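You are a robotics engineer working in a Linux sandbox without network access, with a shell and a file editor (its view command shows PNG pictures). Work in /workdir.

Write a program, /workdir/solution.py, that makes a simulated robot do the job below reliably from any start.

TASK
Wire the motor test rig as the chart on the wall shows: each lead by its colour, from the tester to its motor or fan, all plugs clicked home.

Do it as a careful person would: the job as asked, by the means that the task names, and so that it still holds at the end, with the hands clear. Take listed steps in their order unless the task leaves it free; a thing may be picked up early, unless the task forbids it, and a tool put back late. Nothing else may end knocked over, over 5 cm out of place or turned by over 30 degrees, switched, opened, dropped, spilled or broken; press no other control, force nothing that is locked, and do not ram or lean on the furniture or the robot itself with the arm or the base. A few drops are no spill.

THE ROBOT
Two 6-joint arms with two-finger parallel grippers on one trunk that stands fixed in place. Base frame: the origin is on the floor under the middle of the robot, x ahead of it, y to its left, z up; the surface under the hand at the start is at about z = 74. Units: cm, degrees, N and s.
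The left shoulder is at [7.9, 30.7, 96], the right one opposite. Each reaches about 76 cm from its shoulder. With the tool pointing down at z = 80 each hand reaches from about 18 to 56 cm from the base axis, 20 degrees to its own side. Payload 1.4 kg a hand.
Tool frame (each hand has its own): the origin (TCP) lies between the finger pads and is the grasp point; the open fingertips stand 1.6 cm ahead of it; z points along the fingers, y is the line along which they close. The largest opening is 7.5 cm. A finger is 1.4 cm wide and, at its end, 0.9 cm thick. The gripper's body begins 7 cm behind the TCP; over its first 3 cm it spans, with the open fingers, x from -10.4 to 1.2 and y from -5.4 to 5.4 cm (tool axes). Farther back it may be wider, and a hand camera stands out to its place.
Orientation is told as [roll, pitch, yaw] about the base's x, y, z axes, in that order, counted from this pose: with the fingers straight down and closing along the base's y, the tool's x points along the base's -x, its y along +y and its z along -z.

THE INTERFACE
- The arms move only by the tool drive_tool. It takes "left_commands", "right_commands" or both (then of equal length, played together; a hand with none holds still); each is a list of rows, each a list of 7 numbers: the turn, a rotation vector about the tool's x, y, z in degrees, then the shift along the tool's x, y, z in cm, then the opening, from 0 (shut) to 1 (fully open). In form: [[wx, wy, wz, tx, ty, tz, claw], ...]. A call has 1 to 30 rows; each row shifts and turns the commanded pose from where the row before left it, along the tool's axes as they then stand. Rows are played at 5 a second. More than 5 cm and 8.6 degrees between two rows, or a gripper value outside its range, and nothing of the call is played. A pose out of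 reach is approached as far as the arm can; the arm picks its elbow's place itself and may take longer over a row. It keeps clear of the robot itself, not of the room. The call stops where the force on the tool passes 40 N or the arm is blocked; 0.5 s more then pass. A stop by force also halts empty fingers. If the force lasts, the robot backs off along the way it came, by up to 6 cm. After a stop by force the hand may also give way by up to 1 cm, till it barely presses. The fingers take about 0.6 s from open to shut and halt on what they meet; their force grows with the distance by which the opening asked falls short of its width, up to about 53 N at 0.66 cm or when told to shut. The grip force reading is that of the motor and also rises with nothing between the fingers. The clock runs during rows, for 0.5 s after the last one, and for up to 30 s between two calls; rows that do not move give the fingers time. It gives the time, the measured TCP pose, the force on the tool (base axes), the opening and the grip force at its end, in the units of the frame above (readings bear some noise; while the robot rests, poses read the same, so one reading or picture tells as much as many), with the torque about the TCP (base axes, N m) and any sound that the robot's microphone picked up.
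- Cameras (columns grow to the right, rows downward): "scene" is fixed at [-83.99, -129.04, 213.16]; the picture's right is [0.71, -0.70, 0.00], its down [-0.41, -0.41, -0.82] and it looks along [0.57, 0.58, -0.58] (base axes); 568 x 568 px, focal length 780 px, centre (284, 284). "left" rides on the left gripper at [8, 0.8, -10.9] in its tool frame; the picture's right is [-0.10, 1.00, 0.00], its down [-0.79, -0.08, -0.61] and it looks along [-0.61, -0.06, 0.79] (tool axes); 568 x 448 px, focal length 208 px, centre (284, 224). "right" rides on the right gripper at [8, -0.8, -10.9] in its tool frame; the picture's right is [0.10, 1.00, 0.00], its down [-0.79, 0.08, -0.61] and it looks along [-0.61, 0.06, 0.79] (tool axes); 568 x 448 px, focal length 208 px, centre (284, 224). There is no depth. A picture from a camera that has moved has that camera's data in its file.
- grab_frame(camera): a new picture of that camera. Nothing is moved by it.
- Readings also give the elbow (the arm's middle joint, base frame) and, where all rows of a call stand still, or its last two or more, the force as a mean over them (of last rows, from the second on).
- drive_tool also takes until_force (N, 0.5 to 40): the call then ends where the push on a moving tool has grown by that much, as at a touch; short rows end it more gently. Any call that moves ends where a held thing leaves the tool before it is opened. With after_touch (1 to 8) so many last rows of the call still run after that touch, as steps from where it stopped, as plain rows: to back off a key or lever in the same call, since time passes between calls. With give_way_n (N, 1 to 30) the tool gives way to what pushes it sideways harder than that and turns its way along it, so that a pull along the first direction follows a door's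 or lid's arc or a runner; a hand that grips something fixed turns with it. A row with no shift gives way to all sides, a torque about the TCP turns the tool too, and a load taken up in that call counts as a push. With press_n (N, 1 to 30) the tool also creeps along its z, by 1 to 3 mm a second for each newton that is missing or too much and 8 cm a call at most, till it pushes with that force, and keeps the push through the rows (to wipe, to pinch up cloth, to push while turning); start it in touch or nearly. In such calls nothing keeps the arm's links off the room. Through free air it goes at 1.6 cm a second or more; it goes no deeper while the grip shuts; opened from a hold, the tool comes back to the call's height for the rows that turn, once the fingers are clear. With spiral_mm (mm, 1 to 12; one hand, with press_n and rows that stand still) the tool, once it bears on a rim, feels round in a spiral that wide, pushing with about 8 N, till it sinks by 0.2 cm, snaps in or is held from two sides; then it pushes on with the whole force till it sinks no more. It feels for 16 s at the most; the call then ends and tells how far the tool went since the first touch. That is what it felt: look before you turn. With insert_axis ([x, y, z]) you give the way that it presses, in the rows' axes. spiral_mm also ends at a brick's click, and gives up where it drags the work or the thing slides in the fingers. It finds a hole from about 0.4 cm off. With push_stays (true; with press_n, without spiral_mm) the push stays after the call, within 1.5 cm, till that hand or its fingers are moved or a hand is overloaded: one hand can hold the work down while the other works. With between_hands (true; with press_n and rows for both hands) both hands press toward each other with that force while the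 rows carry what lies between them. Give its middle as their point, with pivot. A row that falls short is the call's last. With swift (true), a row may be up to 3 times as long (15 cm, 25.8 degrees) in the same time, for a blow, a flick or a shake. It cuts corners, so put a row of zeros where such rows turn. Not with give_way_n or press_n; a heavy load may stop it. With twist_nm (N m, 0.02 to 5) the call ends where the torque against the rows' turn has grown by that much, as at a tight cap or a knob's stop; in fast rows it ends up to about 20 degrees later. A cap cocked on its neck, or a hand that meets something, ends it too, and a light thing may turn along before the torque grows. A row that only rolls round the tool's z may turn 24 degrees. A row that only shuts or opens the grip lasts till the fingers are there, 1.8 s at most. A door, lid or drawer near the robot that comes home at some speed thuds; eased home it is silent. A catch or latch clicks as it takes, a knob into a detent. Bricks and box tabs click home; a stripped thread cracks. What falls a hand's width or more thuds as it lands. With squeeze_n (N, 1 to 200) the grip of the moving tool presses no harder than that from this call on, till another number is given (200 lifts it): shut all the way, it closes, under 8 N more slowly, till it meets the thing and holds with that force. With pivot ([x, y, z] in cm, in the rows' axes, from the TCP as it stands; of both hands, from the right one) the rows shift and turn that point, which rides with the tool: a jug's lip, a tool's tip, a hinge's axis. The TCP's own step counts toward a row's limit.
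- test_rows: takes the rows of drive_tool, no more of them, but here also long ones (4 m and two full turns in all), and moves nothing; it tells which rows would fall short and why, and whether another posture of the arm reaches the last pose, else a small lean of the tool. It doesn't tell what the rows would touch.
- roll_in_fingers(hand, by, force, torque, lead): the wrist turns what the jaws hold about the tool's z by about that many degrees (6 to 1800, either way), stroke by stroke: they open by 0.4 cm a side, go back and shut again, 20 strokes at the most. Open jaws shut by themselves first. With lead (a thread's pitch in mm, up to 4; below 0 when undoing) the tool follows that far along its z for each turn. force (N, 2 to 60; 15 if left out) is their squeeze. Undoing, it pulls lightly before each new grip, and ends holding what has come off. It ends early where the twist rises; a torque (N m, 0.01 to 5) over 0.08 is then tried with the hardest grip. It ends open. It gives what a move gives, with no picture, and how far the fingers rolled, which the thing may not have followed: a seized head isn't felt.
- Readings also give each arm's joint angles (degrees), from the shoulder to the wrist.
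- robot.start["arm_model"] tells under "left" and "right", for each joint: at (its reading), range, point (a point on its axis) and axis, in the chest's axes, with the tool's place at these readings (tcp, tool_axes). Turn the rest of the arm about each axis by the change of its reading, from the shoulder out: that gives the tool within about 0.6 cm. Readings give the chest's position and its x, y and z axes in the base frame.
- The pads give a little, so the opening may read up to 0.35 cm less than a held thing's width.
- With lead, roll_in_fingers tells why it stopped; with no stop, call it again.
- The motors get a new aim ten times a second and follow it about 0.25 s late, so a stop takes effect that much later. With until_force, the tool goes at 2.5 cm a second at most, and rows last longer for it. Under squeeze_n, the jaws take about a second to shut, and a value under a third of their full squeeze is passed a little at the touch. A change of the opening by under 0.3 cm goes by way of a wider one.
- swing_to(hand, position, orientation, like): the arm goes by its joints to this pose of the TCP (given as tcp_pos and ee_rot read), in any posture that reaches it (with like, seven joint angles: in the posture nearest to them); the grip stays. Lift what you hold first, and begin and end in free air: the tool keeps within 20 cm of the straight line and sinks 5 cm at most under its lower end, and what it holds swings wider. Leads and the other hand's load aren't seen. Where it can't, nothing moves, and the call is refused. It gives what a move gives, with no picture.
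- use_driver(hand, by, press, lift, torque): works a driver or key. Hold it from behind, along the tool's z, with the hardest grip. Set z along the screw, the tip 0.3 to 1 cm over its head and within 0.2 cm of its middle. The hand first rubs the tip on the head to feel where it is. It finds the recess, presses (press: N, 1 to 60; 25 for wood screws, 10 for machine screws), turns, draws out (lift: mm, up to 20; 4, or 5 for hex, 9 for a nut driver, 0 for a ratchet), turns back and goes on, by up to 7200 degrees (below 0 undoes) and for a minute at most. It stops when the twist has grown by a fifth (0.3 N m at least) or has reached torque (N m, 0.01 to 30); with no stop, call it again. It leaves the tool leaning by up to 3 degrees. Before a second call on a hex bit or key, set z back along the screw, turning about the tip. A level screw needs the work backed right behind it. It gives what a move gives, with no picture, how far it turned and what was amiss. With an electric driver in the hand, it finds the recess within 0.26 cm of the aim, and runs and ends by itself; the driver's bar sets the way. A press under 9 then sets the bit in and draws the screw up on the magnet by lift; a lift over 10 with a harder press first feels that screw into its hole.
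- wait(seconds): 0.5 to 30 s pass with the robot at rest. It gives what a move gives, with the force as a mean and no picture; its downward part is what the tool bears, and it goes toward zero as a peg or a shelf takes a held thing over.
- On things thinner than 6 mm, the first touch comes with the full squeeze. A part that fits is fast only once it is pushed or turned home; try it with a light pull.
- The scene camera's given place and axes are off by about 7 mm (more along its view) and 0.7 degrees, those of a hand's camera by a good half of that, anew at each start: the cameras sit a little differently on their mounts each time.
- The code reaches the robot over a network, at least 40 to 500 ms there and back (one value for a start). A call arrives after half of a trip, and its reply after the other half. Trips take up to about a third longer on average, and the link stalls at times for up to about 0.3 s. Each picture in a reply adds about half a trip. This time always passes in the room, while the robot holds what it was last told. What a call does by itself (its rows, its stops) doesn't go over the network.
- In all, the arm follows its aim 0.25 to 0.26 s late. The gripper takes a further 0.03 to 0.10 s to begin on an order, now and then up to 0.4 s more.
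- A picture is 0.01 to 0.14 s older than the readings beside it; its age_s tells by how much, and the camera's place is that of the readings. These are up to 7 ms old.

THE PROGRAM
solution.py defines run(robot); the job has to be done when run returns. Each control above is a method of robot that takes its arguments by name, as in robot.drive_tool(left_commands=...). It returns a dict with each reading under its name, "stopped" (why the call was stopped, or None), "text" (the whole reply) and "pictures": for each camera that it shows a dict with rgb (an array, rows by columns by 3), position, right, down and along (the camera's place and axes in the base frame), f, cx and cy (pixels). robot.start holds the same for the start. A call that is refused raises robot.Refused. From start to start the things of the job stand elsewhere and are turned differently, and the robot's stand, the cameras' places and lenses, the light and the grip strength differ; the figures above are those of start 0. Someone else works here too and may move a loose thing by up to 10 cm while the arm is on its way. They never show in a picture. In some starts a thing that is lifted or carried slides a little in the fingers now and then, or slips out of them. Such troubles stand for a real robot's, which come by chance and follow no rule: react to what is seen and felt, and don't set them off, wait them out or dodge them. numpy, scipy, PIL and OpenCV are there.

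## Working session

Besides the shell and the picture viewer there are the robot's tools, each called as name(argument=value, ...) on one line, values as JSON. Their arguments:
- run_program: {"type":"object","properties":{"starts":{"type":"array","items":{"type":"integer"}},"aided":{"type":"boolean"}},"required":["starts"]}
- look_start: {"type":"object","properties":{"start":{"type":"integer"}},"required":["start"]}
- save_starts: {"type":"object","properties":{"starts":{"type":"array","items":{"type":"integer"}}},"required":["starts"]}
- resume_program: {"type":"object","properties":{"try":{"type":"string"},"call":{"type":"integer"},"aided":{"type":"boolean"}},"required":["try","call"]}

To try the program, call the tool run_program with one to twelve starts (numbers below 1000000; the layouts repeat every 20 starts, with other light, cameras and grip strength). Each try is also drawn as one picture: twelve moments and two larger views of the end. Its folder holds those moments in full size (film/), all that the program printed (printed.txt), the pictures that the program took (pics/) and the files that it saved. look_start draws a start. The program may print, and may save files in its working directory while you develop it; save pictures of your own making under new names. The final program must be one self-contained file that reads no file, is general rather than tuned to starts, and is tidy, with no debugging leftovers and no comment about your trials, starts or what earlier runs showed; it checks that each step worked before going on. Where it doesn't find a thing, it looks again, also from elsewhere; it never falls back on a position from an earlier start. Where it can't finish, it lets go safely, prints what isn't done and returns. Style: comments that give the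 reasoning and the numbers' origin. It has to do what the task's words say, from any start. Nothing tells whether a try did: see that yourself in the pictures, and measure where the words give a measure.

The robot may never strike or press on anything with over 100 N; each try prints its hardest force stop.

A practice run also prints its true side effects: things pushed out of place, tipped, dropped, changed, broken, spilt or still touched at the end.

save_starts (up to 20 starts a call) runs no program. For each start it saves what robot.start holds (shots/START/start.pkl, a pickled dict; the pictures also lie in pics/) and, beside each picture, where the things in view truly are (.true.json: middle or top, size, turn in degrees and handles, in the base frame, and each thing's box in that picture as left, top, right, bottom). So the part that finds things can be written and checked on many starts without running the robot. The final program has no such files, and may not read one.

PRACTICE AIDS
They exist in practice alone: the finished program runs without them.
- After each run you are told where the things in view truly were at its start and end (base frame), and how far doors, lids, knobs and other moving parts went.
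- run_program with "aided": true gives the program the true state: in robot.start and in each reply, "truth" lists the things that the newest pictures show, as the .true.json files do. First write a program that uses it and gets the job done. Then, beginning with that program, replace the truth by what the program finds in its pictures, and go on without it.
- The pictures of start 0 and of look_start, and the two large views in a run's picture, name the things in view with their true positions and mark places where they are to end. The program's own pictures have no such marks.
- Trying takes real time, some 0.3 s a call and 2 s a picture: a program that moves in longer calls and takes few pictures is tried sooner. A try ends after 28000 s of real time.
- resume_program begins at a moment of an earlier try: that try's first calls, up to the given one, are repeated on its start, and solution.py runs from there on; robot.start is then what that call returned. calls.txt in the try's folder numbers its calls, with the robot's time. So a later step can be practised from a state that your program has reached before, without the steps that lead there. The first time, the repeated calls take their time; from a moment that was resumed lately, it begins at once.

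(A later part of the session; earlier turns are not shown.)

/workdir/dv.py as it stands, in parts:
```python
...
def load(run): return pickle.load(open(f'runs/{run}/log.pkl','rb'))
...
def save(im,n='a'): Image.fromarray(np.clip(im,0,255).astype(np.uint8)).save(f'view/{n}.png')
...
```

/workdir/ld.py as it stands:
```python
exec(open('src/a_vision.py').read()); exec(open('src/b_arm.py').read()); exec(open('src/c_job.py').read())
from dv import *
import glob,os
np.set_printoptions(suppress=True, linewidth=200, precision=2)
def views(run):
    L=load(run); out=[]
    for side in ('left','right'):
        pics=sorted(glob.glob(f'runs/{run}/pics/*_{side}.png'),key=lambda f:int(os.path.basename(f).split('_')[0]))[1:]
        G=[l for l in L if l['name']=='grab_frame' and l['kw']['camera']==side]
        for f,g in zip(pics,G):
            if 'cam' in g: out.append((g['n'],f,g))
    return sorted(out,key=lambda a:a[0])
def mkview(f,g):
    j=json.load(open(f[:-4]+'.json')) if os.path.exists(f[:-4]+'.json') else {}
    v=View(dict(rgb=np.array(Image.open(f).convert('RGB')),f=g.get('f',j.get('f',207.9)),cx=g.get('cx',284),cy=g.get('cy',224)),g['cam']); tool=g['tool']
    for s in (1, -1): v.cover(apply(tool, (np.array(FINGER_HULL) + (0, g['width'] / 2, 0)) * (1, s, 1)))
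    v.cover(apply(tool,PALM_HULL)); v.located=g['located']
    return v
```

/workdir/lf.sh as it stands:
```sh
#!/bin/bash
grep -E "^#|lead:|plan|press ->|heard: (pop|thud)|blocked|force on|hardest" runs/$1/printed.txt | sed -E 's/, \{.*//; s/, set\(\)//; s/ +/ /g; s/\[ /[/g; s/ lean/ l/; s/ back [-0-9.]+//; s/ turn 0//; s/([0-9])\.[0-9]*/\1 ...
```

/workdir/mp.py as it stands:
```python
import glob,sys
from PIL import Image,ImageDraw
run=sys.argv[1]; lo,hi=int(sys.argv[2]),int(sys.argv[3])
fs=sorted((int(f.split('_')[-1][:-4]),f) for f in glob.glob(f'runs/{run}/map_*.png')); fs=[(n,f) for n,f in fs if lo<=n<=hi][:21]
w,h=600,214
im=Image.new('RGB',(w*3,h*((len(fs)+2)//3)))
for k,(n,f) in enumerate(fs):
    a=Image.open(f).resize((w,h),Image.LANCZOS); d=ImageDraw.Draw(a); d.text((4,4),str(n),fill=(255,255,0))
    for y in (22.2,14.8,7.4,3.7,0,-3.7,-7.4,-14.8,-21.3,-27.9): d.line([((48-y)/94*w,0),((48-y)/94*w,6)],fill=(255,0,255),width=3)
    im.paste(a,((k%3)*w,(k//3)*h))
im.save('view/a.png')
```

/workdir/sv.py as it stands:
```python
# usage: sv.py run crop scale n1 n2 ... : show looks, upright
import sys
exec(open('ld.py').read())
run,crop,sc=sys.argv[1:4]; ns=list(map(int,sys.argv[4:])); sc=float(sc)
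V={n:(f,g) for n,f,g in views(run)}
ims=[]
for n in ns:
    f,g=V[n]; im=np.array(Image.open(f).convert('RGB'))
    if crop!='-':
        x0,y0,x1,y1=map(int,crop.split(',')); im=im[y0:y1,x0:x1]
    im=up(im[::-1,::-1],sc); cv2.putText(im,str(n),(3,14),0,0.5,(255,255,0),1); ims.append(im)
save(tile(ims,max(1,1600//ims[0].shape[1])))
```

```bash
cd /workdir && python3 mp.py 017_start10 0 620; sed -n 1,22p runs/017_start13/printed.txt | cut -c1-260; for s in 1 5 8; do echo "=== $s"; ./lf.sh 017_start$s 100 | grep -v "^PLAN (.*None" | sed -E 's/\[[^]]*\] l/l/' | cut -c1-200; done
```

```text
  #4 calibrate -> (True, array([ 0.16,  0.19,  0.76,  0.17,  0.07, -0.1 ]))
   #6 look r ok tool [-7.03  5.47 16.18] [ -3.5 -32.6   2.5] corr [ 9.05  7.54 -0.92] [-2.9  1.9  0.5]
  #6 begin -> ({'X': 'red', 'Y': 'green', 'Z': 'blue', 'E': 'yellow', 'FAN': 'white'}, array([40.44, -8.17, 78.01,  0.66]))
   #8 look r ok tool [-9.3  -7.96 12.87] [-0.9 -3.  -0.2] corr [0.14 0.18 0.41] [ 0.2 -0.3 -0.8]
  #16 calibrate -> (True, array([ 0.05,  0.26,  1.05,  0.04, -0.02,  0.03]))
   #18 look l ok tool [-9.06 25.31 12.71] [ 0.9 -2.7  2.8] corr [-1.27  0.91 -0.25] [0.8 2.6 3.3]
  #18 survey -> 4 views r(-6,-13,20 s0.6) r(-8,-8,20 s0.5) g(-13,20,-20 s0.5) g(-11,25,-20 s0.5) b(-15,-20,-34 s0.6) b(-18,-25,-33 s0.5) y(-4,16,3 s0.4) y(-5,21,5 s0.4) w(-5,1,12 s0.4) w(-6,7,11 s0.4)
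  #18 plan -> ('blue', -36) caught br rb_ awkward rgbw 1s
#20 t34 hoist <right blue [-14.97 -20.37  -3.31] [ -0.1  -1.4 -33.8] s0.61 lean -18 back -0.2 turn 0> -36
   #22 look r ok tool [-14.47 -20.33   6.31] [  0.7  17.9 -33.3] corr [ 0.29  0.24 -0.05] [ 0.5 -0.2  0.1]
   #22 follow blue [-14.93 -20.33  -3.67] [  1.3  -4.8 -33.3] s0.77 share 0.83 rel [0.38 0.25 9.98] TRUE [26.0, -29.0, 74.6] yaw -33 tilt 89
   #22 follow blue [-14.94 -20.32  -3.59] [  1.2  -4.1 -33.3] s0.75 share 0.83 rel [0.4  0.25 9.9 ] TRUE [26.0, -29.0, 74.6] yaw -33 tilt 89
   #23  the right forearm leant on something, up to 20 N
   #24 look r NOT LOCATED tool [-14.87 -20.35   0.38] [  0.1  18.5 -33.3] corr [ 0.05 -0.09 -0.02] [-0.   0.2  0.1]
   #24 follow blue [-15.17 -20.36  -3.73] [  2.2  -4.2 -33.4] s0.70 share 0.96 rel [0.25 0.18 4.11] TRUE [26.0, -29.0, 74.6] yaw -33 tilt 89
   #25  the right forearm leant on something, up to 45 N 
blue lead: the hand didn't get down to the plug
   #26  the right forearm leant on something, up to 19 N 
  #35 survey -> 3 views r(-6,-13,20 s0.6) r(-8,-8,20 s0.5) g(-13,21,-19 s0.4) g(-11,26,-18 s0.3) b(-18,-25,-33 s0.6) b(-15,-20,-33 s0.6) y(-5,21,4 s0.4) y(-4,16,5 s0.4) w(-5,1,12 s0.5) w(-6,7,11 s0.4)
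  #35 plan -> ('green', 31) caught br rb_ awkward rgbw 1s
#37 t62 hoist <left green [-11.19  25.74  -4.1 ] [  1.8   2.6 -17.5] s0.29 lean 0 back 0.2 turn 0> 31
   #39 follow green [-11.18  25.    -3.84] [ -0.3  -2.2 -21.5] s0.74 share 1.00 rel [-0.13  0.73  9.41] TRUE [29.5, 16.3, 74.6] yaw -22 tilt 90
=== 1

PLAN ('yellow', 16) caught br gy_ rb_ yg awkward 1s
  #15 hoist <left yellow [-5 13 -3 ] l 40> 16
PLAN ('blue', -36) caught br gy_ rb_ awkward 0s
  #41 hoist <right blue [-5 -13 -3] l 40> -36
PLAN ('red', 37) caught gy_ awkward b 0s
  #74 hoist <left red [-15 -10 -3] l 20> 37
  #105 plug_in <right white [-12 1 -3] l 50> ('tester', 'FAN') OK
  #140 plug_in <right white [-5 -1 -3] l 50> ('load', 'FAN') OK
  #175 tug <left yellow [-14 15 -3] l 10> [-7 0 0 ]
  #195 plug_in <right yellow [-10 12 -3] l 50> ('tester', 'E') OK
  #230 plug_in <right yellow [-12 17 -3] l 50> ('load', 'E') OK
  #266 plug_in <left green [-3 23 -3] l 50> ('tester', 'Y') OK
  #301 plug_in <left green [-9 23 -3] l 50> ('load', 'Y') OK
  #339 plug_in <left red [-10 32 -3] l 50> ('load', 'X') OK
  #375 plug_in <left red [-7 38 -3] l 50> ('tester', 'X') OK
  #409 plug_in <right blue [-7 -33 -3] l 50> ('tester', 'Z') no no no no !! the plug didn't click home
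  #492 plug_in <left blue [-11 -0 -3] l 50> ('tester', 'Z') OK
  #548 plug_in <right blue [-8 -23 -3 ] l 50> ('load', 'Z') { #558 heard: pop} OK
  #569 inspect
  #589 tug <left white [-10 -16 -3] l 30> [2 -6 -0 ]
  #602 shift <right white [-4 -12 -3] l 40 turn 180> -20 !! the plug isn't as it was
  #611 plug_in <right white [-4 -11 -3] l 50> ('load', 'FAN') !! the fingers didn't close on the plug alone
  #627 plug_in <right white [-4 -11 -3] l 50> ('load', 'FAN') !! the plug isn't as it was
  #632 shift <right white [-5 -12 -2] l 20> -20
  #654 plug_in <right white [-10 -16 -3] l 50> ('load', 'FAN') OK
PLAN None caught awkward 0s
  #678 inspect
=== 5

PLAN ('blue', -36) caught br gy rb yg_ awkward g 1s
  #16 hoist <right blue [-5 -21 -3] l 40> -36
PLAN ('red', 42) caught gy yg_ awkward g 0s
  #44 hoist <left red [-9 -13 -3] l 40> 42
  #73 plug_in <right white [-5 1 -3 ] l 50> ('tester', 'FAN') no OK
  #120 plug_in <right white [-5 5 -3] l 50> ('load', 'FAN') no OK
  #167 plug_in <right blue [-8 -32 -3] l 50> ('load', 'Z') OK
  #197 plug_in <right blue [-10 -35 -3] l 50> ('tester', 'Z') OK
PLAN ('green', 31) caught gy yg_ awkward g 0s
  #226 hoist <left green [-20 10 -3] l -18> 31
  #250 plug_in <left yellow [-3 16 -2] l 50> ('tester', 'E') OK
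  #278 plug_in <right yellow [-7 6 -3] l 50> ('load', 'E') OK
  #304 plug_in <left green [-4 28 -3] l 50> ('load', 'Y') { #326 stopped in row 7 (left hand): the arm was blocked (hand on something outside); the commanded p} no { #340 stopped in row 6 (left hand):
  #380 plug_in <left green [-8 14 -3] l 50> ('tester', 'Y') OK
  #406 plug_in <right green [-15 16 -3] l 50> ('load', 'Y') OK
  #433 plug_in <left red [-7 38 -3] l 50> ('load', 'X') OK
  #458 plug_in <left red [-8 41 -3] l 50> ('tester', 'X') OK
PLAN None caught awkward 0s
  #480 inspect
=== 8

PLAN ('blue', -36) caught br gw gy_ rb_ wg_ yg awkward gb 2s
  #13 hoist <right blue [-15 -17 -3] l 20> -36
PLAN ('green', 31) caught gw gy_ wg yg awkward g 1s
  #43 hoist <left green [-15 10 -3] l 20> 31
PLAN ('yellow', 12) caught awkward y 1s
  #70 hoist <right yellow [-14 10 -3 ] l 40> 12
PLAN ('white', -23) caught wy_ awkward 0s
  #99 hoist <right white [-3 3 -3] l 40> -23
PLAN ('white', -19) caught rw_ awkward w 0s
  #131 hoist <right white [-8 -19 -3 ] l 40> -19
PLAN ('red', 1) caught rw_ awkward 0s
  #160 hoist <right red [-11 -11 -3] l 40> 1
  #189 shift <right white [-11 -25 -3] l 20> -27
  #214 plug_in <right white [-8 -28 -3 ] l 50> ('load', 'FAN') OK
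  #246 shift <right white [-8 -15 -3] l 20 turn 180> -7 !! the plug isn't as it was
  #259 plug_in <right white [-9 -16 -3 ] l 50> ('tester', 'FAN') OK
PLAN ('red', 37) caught awkward 0s
  #290 hoist <left red [-9 0 -3] l 40> 37
  #323 plug_in <right blue [-7 -32 -3 ] l 50> ('load', 'Z') OK
  #359 plug_in <right blue [-7 -34 -3] l 50> ('tester', 'Z') no no no no !! the plug didn't click home
  #445 plug_in <right blue [-8 -0 -3] l 50> ('tester', 'Z') OK
  #478 plug_in <left yellow [-8 9 -3] l 50> ('tester', 'E') OK
  #512 plug_in <right yellow [-9 13 -3] l 50> ('load', 'E') OK
  #546 plug_in <left green [-7 26 -3] l 50> ('tester', 'Y') OK
  #576 plug_in <left green [-6 21 -3 ] l 50> ('load', 'Y') OK
  #601 plug_in <left red [-8 35 -3] l 50> ('load', 'X') OK
  #625 plug_in <left red [-7 39 -3] l 50> ('tester', 'X') OK
PLAN None caught awkward 0s
  #648 inspect
```

View /workdir/view/a.png

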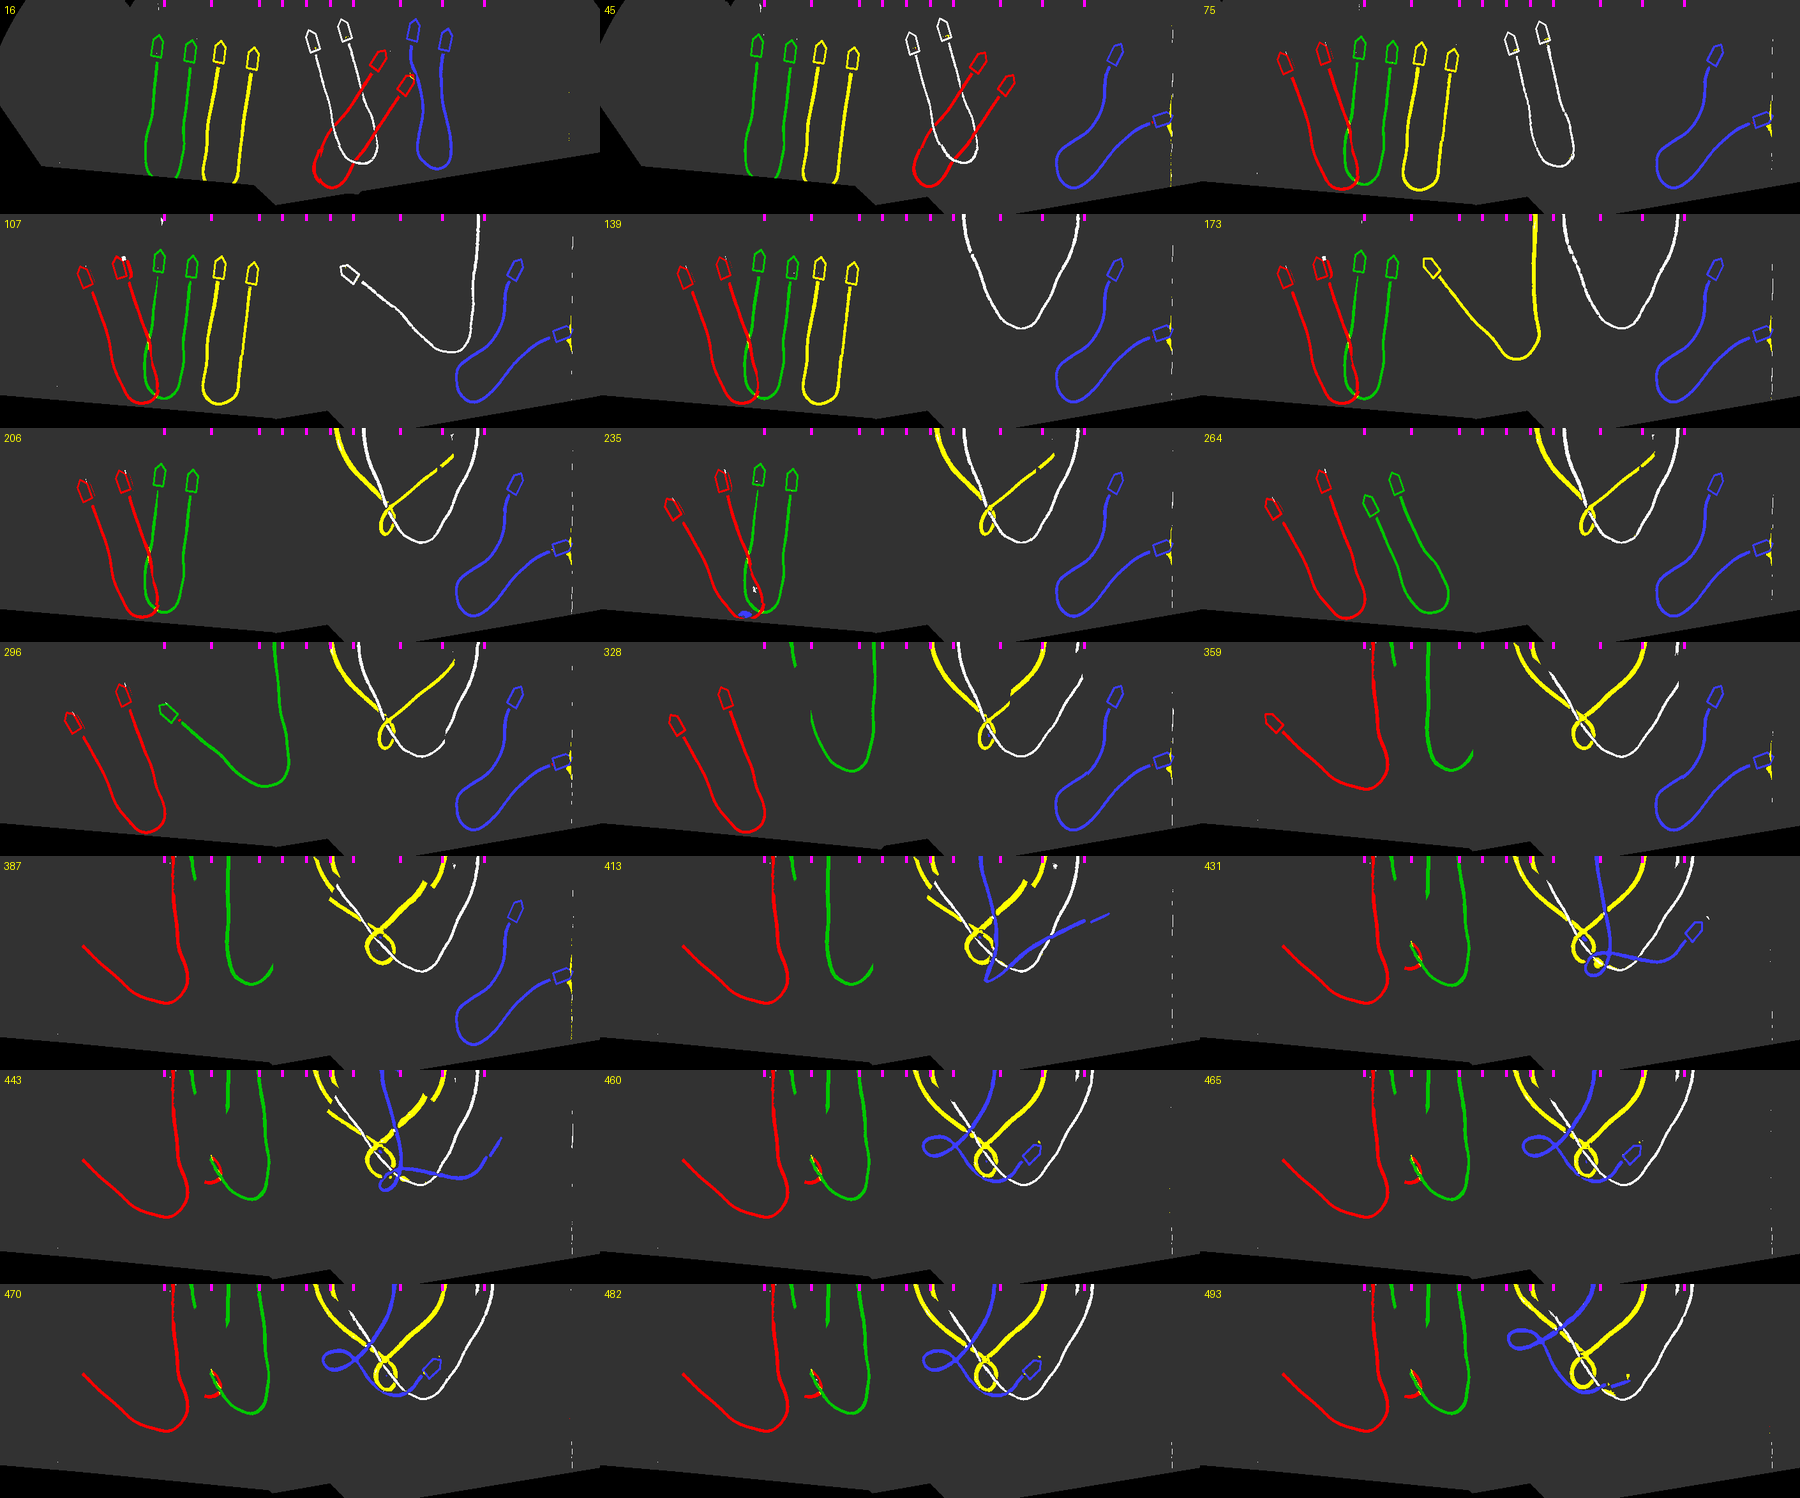

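```bash
cd /workdir && f(){ awk -v a=$2 -v b=$3 '{ if (match($0,/#[0-9]+/)) n=substr($0,RSTART+1,RLENGTH-1)+0; if (n>=a && n<=b) print }' runs/$1/printed.txt | sed -E 's/ +/ /g; s/\[ /[/g; s/ \]/]/g; s/share [0-9.]+ //' | cut -c1-190; }; declare -f f > f.sh; f 017_start1 409 450; echo; f 017_start8 359 400; echo; f 017_start0 583 615
```

```text
#409 t612 plug_in <right blue [-7.3 -33.46 -3.05] [1.2 -7.8 -8.1] s0.30 lean 50.0 back 1.8 turn 0> ('tester', 'Z')
 #411 look r NOT LOCATED tool [-9.11 -32.86 6.12] [-0.6 -49.6 -7.2] corr [-0.02 0.11 -0.24] [-0.3 0.4 0.2]
 #411 follow blue [-8.02 -32.55 -2.5] [3.6 -7.7 -9.7] s0.61 rel [-1.03 -0.49 8.61] TRUE [43.1, -31.0, 75.8] yaw -8 tilt 97
 #411 follow blue [-7.82 -32.57 -2.62] [3.1 -8.3 -9.9] s0.60 rel [-1.22 -0.51 8.73] TRUE [44.4, -30.6, 74.6] yaw 15 tilt 90
 #413 look r NOT LOCATED tool [-8.51 -32.39 -0.18] [-0.3 -49.9 -9.4] corr [-0.06 0.06 -0.09] [-0. 0. 0.]
 #413 follow blue [-7.51 -32.42 -2.51] [3.2 -9.1 -10.4] s0.66 rel [-0.99 -0.15 2.33] TRUE [44.4, -30.6, 74.6] yaw 15 tilt 90
 #415 look r NOT LOCATED tool [-9.4 -32.18 -1.29] [-0.1 -49.8 -10.5] corr [-0.04 0.04 -0.05] [-0. -0. -0.1]
 #415 follow blue [-7.67 -32.43 -2.45] [3.3 -8.3 -10.5] s0.61 rel [-1.74 -0.07 1.16] TRUE [43.1, -31.0, 75.8] yaw -8 tilt 97
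 #417 look r NOT LOCATED tool [-9.59 -32.24 -1.31] [0.3 -50.3 -10.8] corr [-0.04 0.05 -0.06] [-0. -0. -0.1]
 #417 follow blue [-7.8 -32.51 -2.45] [2.5 -8.5 -10.2] s0.69 rel [-1.81 -0.04 1.14] TRUE [43.1, -31.0, 75.8] yaw -8 tilt 97
 #419 pick -> held [-0.05 0. -0.21] [0. -8.2 0.] width 1.46
 #420 arc -> top 24 end [-4.1 0. 2.] [0. 0. 0.]
 #423 check_hold -> held [-0.08 0.06 -0.1] [0.3 -8.5 -0.4] plug [-4.08 0.03 1.83] [-0.5 -0.6 -0.4] TRUE [46.5, 1.2, 79.9] yaw 1 tilt 89
 #425 check_hold -> held [-0.09 0.03 -0.07] [-1. -8.8 0.3] plug [-3.2 0.2 0.33] [-1. -0.4 1.] TRUE [47.4, 1.4, 78.4] yaw 2 tilt 88
 #427 check_hold -> held [-0.1 0.03 -0.05] [-0.6 -8.9 0.3] plug [-2.67 -0.03 0.24] [0.2 -0.2 0.3] TRUE [47.9, 1.2, 78.3] yaw 1 tilt 88
 #434 press -> False tip [0.62 -0.03 -0.]
 #436 check_hold -> held [-0.09 0.05 -0.1] [0.3 -8.4 -0.2] plug [-3.74 -0.06 -0.04] [0.5 1.2 -0.7] TRUE [46.8, 1.1, 78.1] yaw 1 tilt 86
 #438 check_hold -> held [-0.09 0.05 -0.1] [0.2 -8.4 -0.3] plug [-3.32 0.14 0.62] [0.2 -0. 0.1] TRUE [47.2, 1.3, 78.7] yaw 1 tilt 87
 #440 check_hold -> held [-0.09 0.04 -0.1] [-0.1 -8.4 -0.2] plug [-2.55 0.1 0.84] [0.1 -0.5 0.1] TRUE [48.0, 1.3, 78.9] yaw 1 tilt 88
 #447 press -> False tip [0.62 -0.02 -0.01]
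 #449 check_hold -> held [-0.08 0.05 -0.1] [0.1 -8. -0.2] plug [-3.72 -0.1 -0.06] [0.2 1.1 0.2] TRUE [46.8, 1.1, 78.1] yaw 2 tilt 86

#359 t637 plug_in <right blue [-7.99 -34.55 -3.51] [-1. -1.3 -47.3] s0.57 lean 50.0 back 1.8 turn 0> ('tester', 'Z')
 #361 look r NOT LOCATED tool [-8.72 -33.03 5.96] [0.4 -50.3 -47.1] corr [0.01 0.09 -0.14] [0.3 0.4 0.1]
 #361 follow blue [-8.07 -34.66 -3.24] [0.1 -0.9 -46.9] s0.73 rel [-1.62 0.64 9.2] TRUE [43.1, -43.1, 74.6] yaw -44 tilt 90
 #361 follow blue [-8.06 -34.67 -3.25] [0. -1. -46.9] s0.73 rel [-1.64 0.64 9.21] TRUE [43.1, -43.1, 74.6] yaw -44 tilt 90
 #363 follow blue [-8.02 -34.55 -3.47] [0.8 -1.2 -48.3] s0.63 rel [-1.68 0.07 2.79] TRUE [43.1, -43.1, 74.6] yaw -44 tilt 90
 #365 follow blue [-8.04 -34.55 -3.47] [-0. -0.6 -47.1] s0.69 rel [-1.36 0.03 0.87] TRUE [43.1, -43.1, 74.6] yaw -44 tilt 90
 #367 pick -> held [0.04 0. 0.1] [0. -0.5 0.] width 1.45
 #368 arc -> top 26 end [-4.1 0. 2.] [0. 0. 0.]
 #371 check_hold -> held [0.02 0.05 0.2] [1.1 -0.8 0.8] plug [-3.77 -0.2 2.21] [0.5 -0.6 1.7] TRUE [46.5, -9.1, 80.3] yaw 5 tilt 90
 #373 check_hold -> held [0.02 0.06 0.19] [0.6 -1.1 0.4] plug [-3.11 -0.09 0.17] [-0.5 -0.8 -0.4] TRUE [47.2, -8.9, 78.2] yaw 4 tilt 90
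 #375 check_hold -> held [0.01 0.05 0.2] [0.4 -1. -0.1] plug [-2.64 0.24 0.37] [-0.3 0.2 -0.5] TRUE [47.6, -8.6, 78.4] yaw 4 tilt 89
 #383 press -> False tip [0.98 0.21 0.15]
 #385 check_hold -> held [0.03 0.06 0.2] [0.5 -0.9 0.1] plug [-3.6 -0.01 0.36] [-0.1 -0.3 0.5] TRUE [46.7, -8.9, 78.4] yaw 4 tilt 89
 #387 check_hold -> held [0.02 0.05 0.22] [0.3 -0.7 -0.2] plug [-3.14 0.22 0.78] [0. -0. -0.2] TRUE [47.1, -8.6, 78.8] yaw 4 tilt 89
 #389 check_hold -> held [0.02 0.05 0.19] [0.6 -1.1 -0.1] plug [-2.77 -0.09 0.46] [0.3 -0.2 0.3] TRUE [47.5, -8.9, 78.5] yaw 4 tilt 89
 #397 press -> False tip [0.96 0.25 0.07]
 #399 check_hold -> held [0.02 0.06 0.19] [0.5 -1. 0.] plug [-3.6 -0.11 0.27] [-0.8 -0.1 0.3] TRUE [46.7, -8.9, 78.4] yaw 4 tilt 89

#583 t922 plug_in <right red [-20.75 21.44 -3.18] [-4.1 1.8 87.7] s0.49 lean 50.0 back 1.8 turn 0> ('load', 'X')
 #585 look r NOT LOCATED tool [-20.97 19.57 6.4] [-0.3 -50. 87.3] corr [-0.11 -0.2 -0.07] [-0.1 -0.1 -0.1]
 #585 follow red [-21.03 22.14 -3.09] [0.1 -1.1 87.9] s0.74 rel [-2.56 -0.16 9.49] TRUE [30.1, 12.6, 74.6] yaw 90 tilt 90
 #585 follow red [-21.03 22.12 -3.08] [-0.9 -1.1 87.4] s0.74 rel [-2.55 -0.18 9.48] TRUE [30.1, 12.6, 74.6] yaw 90 tilt 90
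 #587 look r NOT LOCATED tool [-20.96 20.77 -0.94] [-0.2 -49.9 88.] corr [-0.08 -0.2 -0.05] [-0.1 -0.1 -0.1]
 #587 follow red [-21.16 22.39 -3.38] [-0.1 -0.6 89.] s0.53 rel [-1.62 -0.23 2.44] TRUE [30.1, 12.6, 74.6] yaw 90 tilt 90
 #589 look r NOT LOCATED tool [-21.13 20.84 -2.13] [0.7 -50.2 88.1] corr [-0.06 -0.19 -0.04] [-0. -0. 0.]
 #589 follow red [-21.21 22.45 -3.3] [0.4 -2.4 88.7] s0.55 rel [-1.61 -0.12 1.16] TRUE [30.1, 12.6, 74.6] yaw 90 tilt 90
 #591 look r NOT LOCATED tool [-21.19 20.83 -2.2] [0.2 -50.6 88.5] corr [-0.09 -0.18 -0.06] [-0. -0.1 -0.]
 #591 follow red [-21.25 22.26 -3.33] [0.7 -3.5 89.4] s0.57 rel [-1.43 -0.08 1.13] TRUE [30.1, 12.6, 74.6] yaw 90 tilt 90
 #593 pick -> held [-0.03 0. -0.2] [0. 0.6 0.] width 1.46
 #594 arc -> top 22 end [-4.1 22.24 2.] [0. 0. 0.]
 #597 look r ok tool [-5.68 21.69 2.44] [-1.4 -50.4 0.8] corr [0.19 -0.36 -0.49] [-1. 0.2 0.]
 #597 check_hold -> held [-0.04 0.05 0.13] [0.3 0.1 0.2] plug [-3.92 21.72 1.55] [-0.6 -0.3 -0.1] TRUE [46.3, 12.9, 79.6] yaw 1 tilt 92
 #599 check_hold -> held [-0.05 0.04 0.2] [0.1 -0.1 0.1] plug [-3.31 22.27 0.38] [-0.3 -0.4 -0.] TRUE [46.9, 13.5, 78.3] yaw 1 tilt 92
 #601 check_hold -> held [-0.04 0.05 0.15] [0.5 -0.2 0.3] plug [-2.54 22.36 0.24] [0.5 -0.3 0.4] TRUE [47.6, 13.6, 78.3] yaw 1 tilt 92
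 #608 press -> False tip [1. 22.55 0.]
 #610 check_hold -> held [-0.04 0.03 0.08] [-0. 1.2 0.1] plug [-3.39 22. -0.11] [-1. 1.8 -0.2] TRUE [46.9, 13.2, 78.0] yaw 1 tilt 91
 #612 check_hold -> held [-0.04 0.05 0.15] [0.3 -0.3 0.] plug [-3.1 22.26 0.47] [0.5 -1.3 -0.4] TRUE [47.1, 13.5, 78.5] yaw 1 tilt 93
 #614 check_hold -> held [-0.05 0.04 0.1] [0.1 0.7 0.2] plug [-2.62 22.45 1.06] [0.6 0.2 -0.3] TRUE [47.5, 13.7, 79.1] yaw 1 tilt 92
```

```bash
cd /workdir && . ./f.sh; f 017_start13 544 575; echo; f 017_start5 304 345;  python3 - <<'E'
import pickle
L=pickle.load(open('runs/017_start13/log.pkl','rb'))
for l in L[22:25]: print(l['n'], l['r']['text'][:900])
E
```

```text
#544 t929 plug_in <right red [-8.73 22.1 -3.83] [1. -1.5 57.4] s0.36 lean 50.0 back 1.8 turn 0> ('load', 'X')
 #546 look r ok tool [-9.39 20.35 5.4] [-0.5 -48.1 57.5] corr [0.31 -0.19 -0.44] [-1.7 0.4 -0.3]
 #546 follow red [-8.62 22.28 -3.66] [1. -0.7 56.2] s0.65 rel [-2.03 -0.43 9.07] TRUE [32.1, 13.1, 74.6] yaw 57 tilt 90
 #546 follow red [-8.63 22.26 -3.65] [1. -0.6 56.2] s0.65 rel [-2. -0.43 9.05] TRUE [32.1, 13.1, 74.6] yaw 57 tilt 90
 #548 follow red [-8.61 22.35 -3.46] [2. -1.4 56.6] s0.67 rel [-2.23 -0.17 2.79] TRUE [32.1, 13.1, 74.6] yaw 57 tilt 90
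 #550 follow red [-8.66 22.24 -3.38] [1.6 -1.3 56.8] s0.60 rel [-2.14 0.12 0.96] TRUE [32.1, 13.1, 74.6] yaw 57 tilt 90
 #552 pick -> held [-0.04 0. 0.1] [0. 0. 0.] width 1.45
 #553 TEST right hand would fall short: row 6, 7, 8 (row 6: the arm would meet the robot's body; short by 1.8 cm and 0.0 
 #554 TEST right hand would fall short: row 6, 7, 8 (row 6: the arm would meet the robot's body; short by 1.8 cm and 0.0 
 #555 arc -> top 4 end [-4.1 22.24 2.] [0. 0. 0.]
 #557 check_hold -> held [-0.04 0.03 0.11] [0.4 -0.1 -0.1] plug [-3.84 22.09 2.3] [-0.3 -0.9 0.9] TRUE [37.2, 13.3, 80.3] yaw 2 tilt 90
 #559 check_hold -> held [-0.03 0.03 0.09] [0.3 0.1 -0.1] plug [-3.09 22.33 0.32] [0.1 -0.1 -0.3] TRUE [37.9, 13.6, 78.3] yaw 1 tilt 89
 #561 check_hold -> held [-0.04 0.03 0.09] [0.3 0.1 -0.1] plug [-2.63 22.19 0.2] [0.2 -0.1 -0.3] TRUE [38.3, 13.4, 78.2] yaw 1 tilt 89
 #567 press -> False tip [0.12 22.45 -0.58]
 #569 check_hold -> held [-0.03 0.03 0.09] [0.3 0.1 -0.1] plug [-3.58 22.02 0.42] [-0.1 0.3 -0.1] TRUE [37.4, 13.2, 78.4] yaw 1 tilt 89
 #571 check_hold -> held [-0.04 0.03 0.09] [0.2 0.2 0.] plug [-3.2 22.49 0.88] [0.4 -0.2 0.1] TRUE [37.7, 13.7, 78.9] yaw 1 tilt 89
 #573 check_hold -> held [-0.04 0.03 0.09] [0.4 0.1 -0.1] plug [-2.59 22.21 0.65] [0.1 -0.1 -0.1] TRUE [38.3, 13.4, 78.6] yaw 1 tilt 89

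#304 t550 plug_in <left green [-4.77 28.43 -3.09] [-0. -5.2 0.6] s0.32 lean 50.0 back 1.8 turn 0> ('load', 'Y')
 #306 follow green [-4.35 28.47 -3.31] [4.7 -15.2 2.3] s0.60 rel [-2.03 0.06 9.64] TRUE [41.2, 29.8, 74.9] yaw 2 tilt 103
 #306 follow green [-4.49 28.47 -3.23] [4.3 -14.6 2.2] s0.59 rel [-1.89 0.04 9.56] TRUE [41.2, 29.8, 74.9] yaw 2 tilt 103
 #308 follow green [-4.28 28.46 -3.25] [4. -14.9 0.2] s0.55 rel [-1.88 0.01 2.94] TRUE [41.2, 29.8, 74.9] yaw 2 tilt 103
 #310 follow green [-4.36 28.52 -3.19] [4. -15.1 1.1] s0.63 rel [-1.97 0. 0.91] TRUE [41.2, 29.8, 74.9] yaw 2 tilt 103
 #312 pick -> held [-0.02 0. 0.12] [0. -14.8 0.] width 1.47
 #313 arc -> top 16 end [-4.1 14.78 2.] [0. 0. 0.]
 #315 check_hold -> held [0.01 -0.08 0.09] [0.2 -14.6 -1.6] plug [-4.15 14.96 2.2] [0.5 1. -1.6] TRUE [41.7, 16.3, 80.3] yaw -1 tilt 90
 #317 check_hold -> held [-0.03 -0.07 0.17] [-0.2 -15.9 -1.4] plug [-3.08 14.61 0.32] [-0.4 -1.5 -0.3] TRUE [42.8, 15.9, 78.3] yaw 0 tilt 91
 #319 check_hold -> held [-0.03 -0.08 0.17] [-0.3 -15.7 -1.5] plug [-2.5 14.72 0.28] [-0.1 -0.1 0.1] TRUE [43.3, 16.0, 78.2] yaw 1 tilt 90
 #326 stopped in row 7 (left hand): the arm was blocked (hand on something outside); the commanded pose is now the measured one
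 #327 press -> False tip [0.24 14.97 -0.33]
 #329 check_hold -> held [0.02 -0.08 0.08] [0.2 -14.7 -1.4] plug [-2.41 14.84 0.5] [0.6 -1.6 0.6] TRUE [43.4, 16.1, 78.6] yaw 1 tilt 91
 #331 check_hold -> held [0.02 -0.08 0.08] [-0.2 -14.5 -1.5] plug [-2.94 14.64 0.77] [-0.5 -0.5 0.] TRUE [42.9, 15.9, 78.8] yaw 0 tilt 90
 #333 check_hold -> held [0.02 -0.07 0.08] [-0.3 -14.5 -1.2] plug [-2.66 14.71 0.73] [-0.4 -0.2 0.4] TRUE [43.2, 16.0, 78.8] yaw 0 tilt 90
 #340 stopped in row 6 (left hand): the arm was blocked; the commanded pose is now the measured one
 #341 press -> False tip [0.15 14.9 -0.14]
 #343 check_hold -> held [0.05 -0.08 0.01] [0.2 -14. -1.6] plug [-2.18 14.85 0.75] [0.3 -2.8 0.3] TRUE [43.6, 16.1, 78.8] yaw 1 tilt 90
 #345 check_hold -> held [0.06 -0.08 0.01] [0.1 -13.8 -1.6] plug [-3.06 14.83 0.62] [-0.4 -0.2 -0.3] TRUE [42.7, 16.1, 78.7] yaw 0 tilt 88
23 t: 39.5
left_tcp_pos: [27.05, 45.92, 100.18]
left_ee_rot: [0.2, -0.2, 0.1]
left_wrist_force: [-1.3, -0.7, -0.5]
left_ft_torque: [0.04, 0.02, 0.02]
left_width: 7.5
left_grasp_force: 0.1
left_joint angles: [-32.0, 6.0, 0.0, 93.3, 80.5, 90.0, -31.9]
left_elbow: [9.79, 32.28, 122.56]
right_tcp_pos: [26.16, -29.28, 78.04]
right_ee_rot: [-0.3, 16.1, -33.1]
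right_wrist_force: [-1.2, 0.4, 6.7]
right_ft_torque: [0.04, 0.07, -0.01]
right_width: 2.73
right_grasp_force: 0.2
right_joint angles: [-8.3, 26.8, 0.0, 127.9, 40.0, 83.6, 23.9]
right_elbow: [19.85, -31.86, 119.6]
right joints allow a turn about the tool's z of: [90.0, -150.0]
the right forearm leant on something, up to 20 N
chest position: [-0.05, 0.03, 95.99]
chest axes: [[1.0, 0.0, 0.0005], [0.0, 1.0, -0.0002], [-0.0005, 0.0002, 1.0]]
24 taken
25 t: 41.4
left_tcp_pos: [27.06, 45.93, 100.19]
left_ee_rot: [0.2, -0.2, 0.1]
left_wrist_force: [-0.2, -0.3, -0.4]
left_ft_torque: [0.03, -0.03, -0.01]
left_width: 7.5
left_grasp_force: 0.0
left_joint angles: [-32.0, 6.0, 0.0, 93.3, 80.4, 90.1, -31.9]
left_elbow: [9.79, 32.28, 122.56]
right_tcp_pos: [25.99, -29.27, 77.9]
right_ee_rot: [-0.7, 16.3, -33.2]
right_wrist_force: [-1.4, -1.7, 5.5]
right_ft_torque: [0.02, 0.0, 0.07]
right_width: 2.73
right_grasp_force: 0.0
right_joint angles: [-8.2, 27.1, 0.0, 128.1, 39.9, 83.8, 24.1]
right_elbow: [19.82, -32.01, 119.56]
right joints allow a turn about the tool's z of: [90.0, -150.0]
the right forearm leant on something, up to 45 N
chest position: [-0.02, 0.01, 95.99]
chest axes: [[1.0, 0.0, 0.0001], [0.0, 1.0, 0.0], [-0.0001, 0.0, 1.0]]
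hardest press of base, trunk or arm so far: 44 N
stops so far: 1
stopped in row 3 (right hand): the arm was bloc
```

```bash
cd /workdir && . ./f.sh; f 017_start13 574 612 | grep -v check_hold; python3 - <<'E'
import pickle, numpy as np
L=pickle.load(open('runs/017_start13/log.pkl','rb'))
for l in L[559:568]:
    r=l['r']
    if l['name']=='drive_tool': print(l['n'], len(l['kw']['right_commands']), np.round(np.sum(l['kw']['right_commands'],0)[:6],2), r['right_tcp_pos'], r['right_ee_rot'], r['right_wrist_force'], r['right_joint angles'])
E
python3 sv.py 017_start13 - 1.3 561 569; ls runs/017_start13/film | head -20
```

```text
 #578 press -> False tip [0.14 22.33 -0.54]
 #589 press -> False tip [0.08 22.46 -0.57]
 #600 press -> False tip [0.15 21.94 -0.67]
red lead: the plug didn't click home
 #602 TEST right hand would fall short: row 1, 6, 7, 8 (row 1: the arm would meet the robot's body; short by 5.1 cm and 0
 #603 TEST right hand would fall short: row 1, 6, 7, 8 (row 1: the arm would meet the robot's body; short by 5.1 cm and 0
 #604 arc -> top 4 end [-4. 22. -3.24] [-0.1 0.4 0.]
 #611 look r ok tool [-5.71 6.49 11.88] [-1.8 -7.8 0.1] corr [0.09 0.32 0.49] [0. -0.2 -0.9]
560 1 [-0.15  0.11 -0.24 -0.27 -0.1   0.43] [35.58, 15.0, 80.41] [6.0, -51.6, -5.4] [-0.8, -0.4, -0.6] [66.5, 50.9, 0.0, 81.3, 18.8, 135.1, 56.7]
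562 1 [-0.11  0.14 -0.35 -0.26  0.05  0.23] [35.89, 15.07, 80.39] [5.8, -51.6, -4.9] [-1.5, -3.2, 1.3] [66.2, 51.2, 0.0, 81.0, 18.3, 134.8, 55.8]
563 9 [ 0.1   0.    0.04 -0.62 -0.01  0.78] [36.51, 15.2, 80.28] [5.1, -50.7, -3.6] [-4.1, -2.1, 1.5] [65.3, 52.0, 0.0, 79.3, 19.0, 133.4, 54.4]
564 7 [ 0.83 -2.54  1.99 -1.6  -0.16  0.88] [36.79, 14.99, 80.27] [4.8, -49.8, -3.3] [-9.8, 2.1, 4.4] [64.7, 52.0, 0.0, 78.9, 19.6, 132.4, 54.1]
565 6 [ 0.88 -2.52  2.01 -1.54 -0.17  0.69] [37.1, 14.84, 80.37] [4.7, -48.9, -3.3] [-15.9, 2.2, 5.0] [64.1, 52.0, 0.0, 78.2, 20.7, 131.5, 54.0]
566 8 [ 1.27 -3.34  2.7  -2.03 -0.22  0.96] [37.38, 14.62, 80.39] [4.8, -48.0, -3.9] [-23.9, -3.3, 5.9] [63.4, 52.0, 0.0, 77.5, 22.1, 130.6, 54.5]
567 10 [-2.97  8.38 -6.7   5.09  0.49 -2.36] [36.5, 15.2, 79.87] [5.0, -49.0, -2.9] [-2.2, 1.7, 0.3] [64.8, 52.3, 0.0, 78.9, 19.5, 131.5, 54.1]
568 5 [ 0.02 -0.08  0.3   1.25 -0.15 -2.42] [34.51, 14.99, 80.71] [5.7, -51.0, -4.8] [0.0, 1.2, -0.6] [67.5, 49.8, 0.0, 82.2, 20.2, 134.9, 57.8]
00_0s.png
01_53s.png
02_98s.png
03_158s.png
04_224s.png
05_352s.png
06_486s.png
07_705s.png
08_828s.png
09_1021s.png
10_1194s.png
11_1424s.png
```

View /workdir/view/a.png

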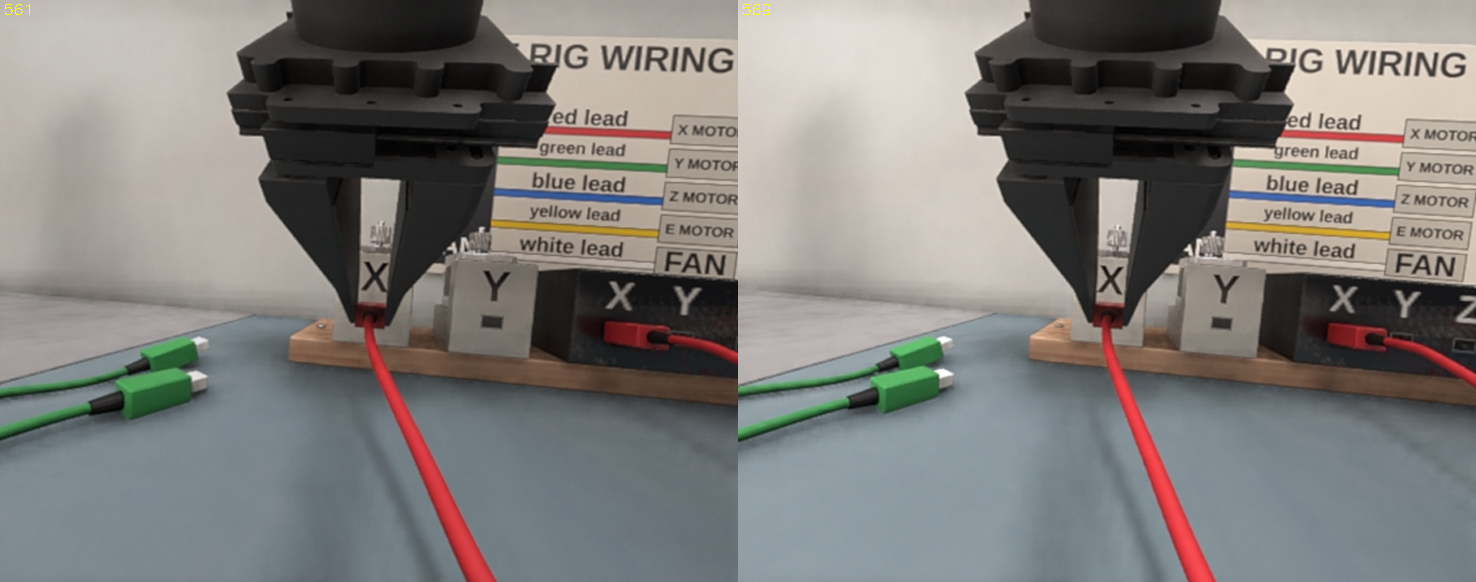

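View /workdir/runs/017_start13/film.png

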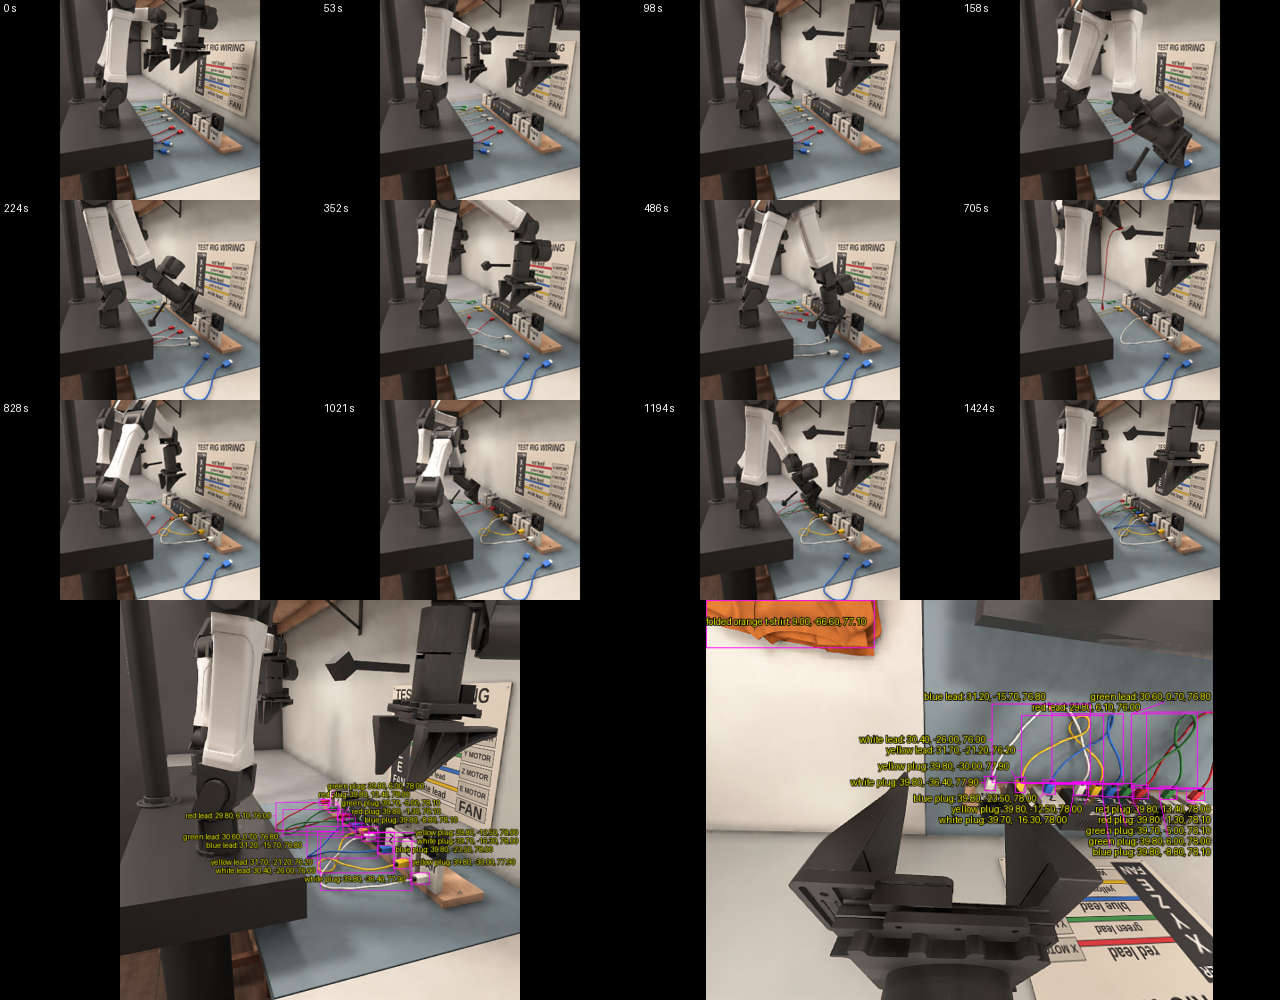

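```bash
cd /workdir && cp solution.py /tmp/keep.py && cat > solution.py <<'E'
def run(robot):
    print(robot.start['text'])
    robot.grab_frame(camera='scene'); robot.grab_frame(camera='left'); robot.wait(seconds=0.5)
E
sed -n 20,28p runs/017_start13/calls.txt | cut -c1-150
```

```text
20 33.8 s test_rows
21 36.4 s drive_tool
22 36.6 s grab_frame
23 39.5 s drive_tool
24 39.7 s grab_frame
25 41.4 s drive_tool
26 42.5 s drive_tool
27 44.4 s drive_tool
28 45.4 s swing_to
```

resume_program(try="017_start13", call=23)

```text
start 13: the program ran to its end; ended at 41 s after 3 calls; force stops 0; side effects: none; picture: runs/018_start13/film.png
truly, at the start (base frame, cm): red lead middle [24.0, -22.9, 74.3]; red plug middle [33.1, -16.8, 74.6], turned -70.0 degrees; red plug middle [34.9, -21.7, 74.6], turned -70.0 degrees; green lead middle [18.7, 17.8, 74.3]; green plug middle [29.5, 16.3, 74.6], turned -112.0 degrees; green plug middle [27.6, 11.5, 74.6], turned -112.0 degrees; blue lead middle [15.7, -25.4, 74.4]; blue plug middle [26.0, -29.0, 74.6], turned -123.0 degrees; blue plug middle [23.1, -33.4, 74.6], turned -123.0 degrees; yellow lead middle [25.9, 6.8, 74.3]; yellow plug middle [36.0, 11.8, 74.6], turned -86.0 degrees; yellow plug middle [36.4, 6.6, 74.6], turned -86.0 degrees; white lead middle [25.1, -6.8, 74.3]; white plug middle [35.1, -2.2, 74.6], turned -79.0 degrees; white plug middle [36.1, -7.3, 74.6], turned -79.0 degrees
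truly, at the end (base frame, cm): red lead middle [24.0, -22.9, 74.3]; red plug middle [33.1, -16.8, 74.6], turned -70.0 degrees; red plug middle [34.9, -21.7, 74.6], turned -70.0 degrees; green lead middle [18.7, 17.8, 74.3]; green plug middle [29.5, 16.3, 74.6], turned -112.0 degrees; green plug middle [27.6, 11.5, 74.6], turned -112.0 degrees; blue lead middle [15.7, -25.4, 74.4]; blue plug middle [26.0, -29.0, 74.6], turned -123.0 degrees; blue plug middle [23.1, -33.4, 74.6], turned -123.0 degrees; yellow lead middle [25.9, 6.8, 74.3]; yellow plug middle [36.0, 11.8, 74.6], turned -86.0 degrees; yellow plug middle [36.4, 6.6, 74.6], turned -86.0 degrees; white lead middle [25.1, -6.8, 74.3]; white plug middle [35.1, -2.2, 74.6], turned -79.0 degrees; white plug middle [36.1, -7.3, 74.6], turned -79.0 degrees
t: 38.6
left_tcp_pos: [26.99, 45.87, 100.14]
left_ee_rot: [0.1, 0.0, 0.2]
left_wrist_force: [1.0, 0.6, -0.3]
left_ft_torque: [0.04, 0.05, 0.05]
left_width: 7.5
left_grasp_force: 0.1
left_joint angles: [-32.0, 6.0, 0.0, 93.4, 80.6, 90.1, -31.8]
left_elbow: [10.09, 32.62, 122.53]
right_tcp_pos: [26.12, -29.33, 77.96]
right_ee_rot: [-0.4, 15.8, -33.0]
right_wrist_force: [-3.8, 1.2, 7.2]
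right_ft_torque: [0.02, 0.09, -0.02]
right_width: 2.73
right_grasp_force: 0.1
right_joint angles: [-8.3, 26.7, 0.0, 128.2, 39.6, 83.8, 23.9]
right_elbow: [19.37, -31.97, 119.62]
right joints allow a turn about the tool's z of: [90.0, -150.0]
the right forearm leant on something, up to 16 N
chest position: [-0.04, 0.03, 95.99]
chest axes: [[1.0, 0.0, 0.0004], [0.0, 1.0, -0.0002], [-0.0004, 0.0002, 1.0]]
```

```bash
cd /workdir && ls runs/018_start13/film runs/018_start13/pics | tail -22; python3 - <<'E'
from PIL import Image
import glob
a=Image.open('runs/018_start13/film.png').crop((0,600,1280,1000)).resize((1920,600),Image.LANCZOS)
b=Image.open(sorted(glob.glob('runs/018_start13/film/*'))[-1]); print(b.size)
c=Image.open(sorted(glob.glob('runs/018_start13/pics/*scene.png'))[-1]).crop((184,184,434,434)).resize((700,700),Image.LANCZOS)
im=Image.new('RGB',(1920,1300)); im.paste(a,(0,0)); im.paste(b.resize((700,700),Image.LANCZOS),(0,600)); im.paste(c,(720,600)); im.save('view/a.png')
E
```

```text
runs/018_start13/film:
00_0s.png
01_6s.png
02_6s.png
03_11s.png
04_19s.png
05_24s.png
06_24s.png
07_33s.png
08_39s.png
09_39s.png
10_39s.png
11_41s.png

runs/018_start13/pics:
031_scene.json
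031_scene.png
032_left.json
032_left.png
(640, 400)
```

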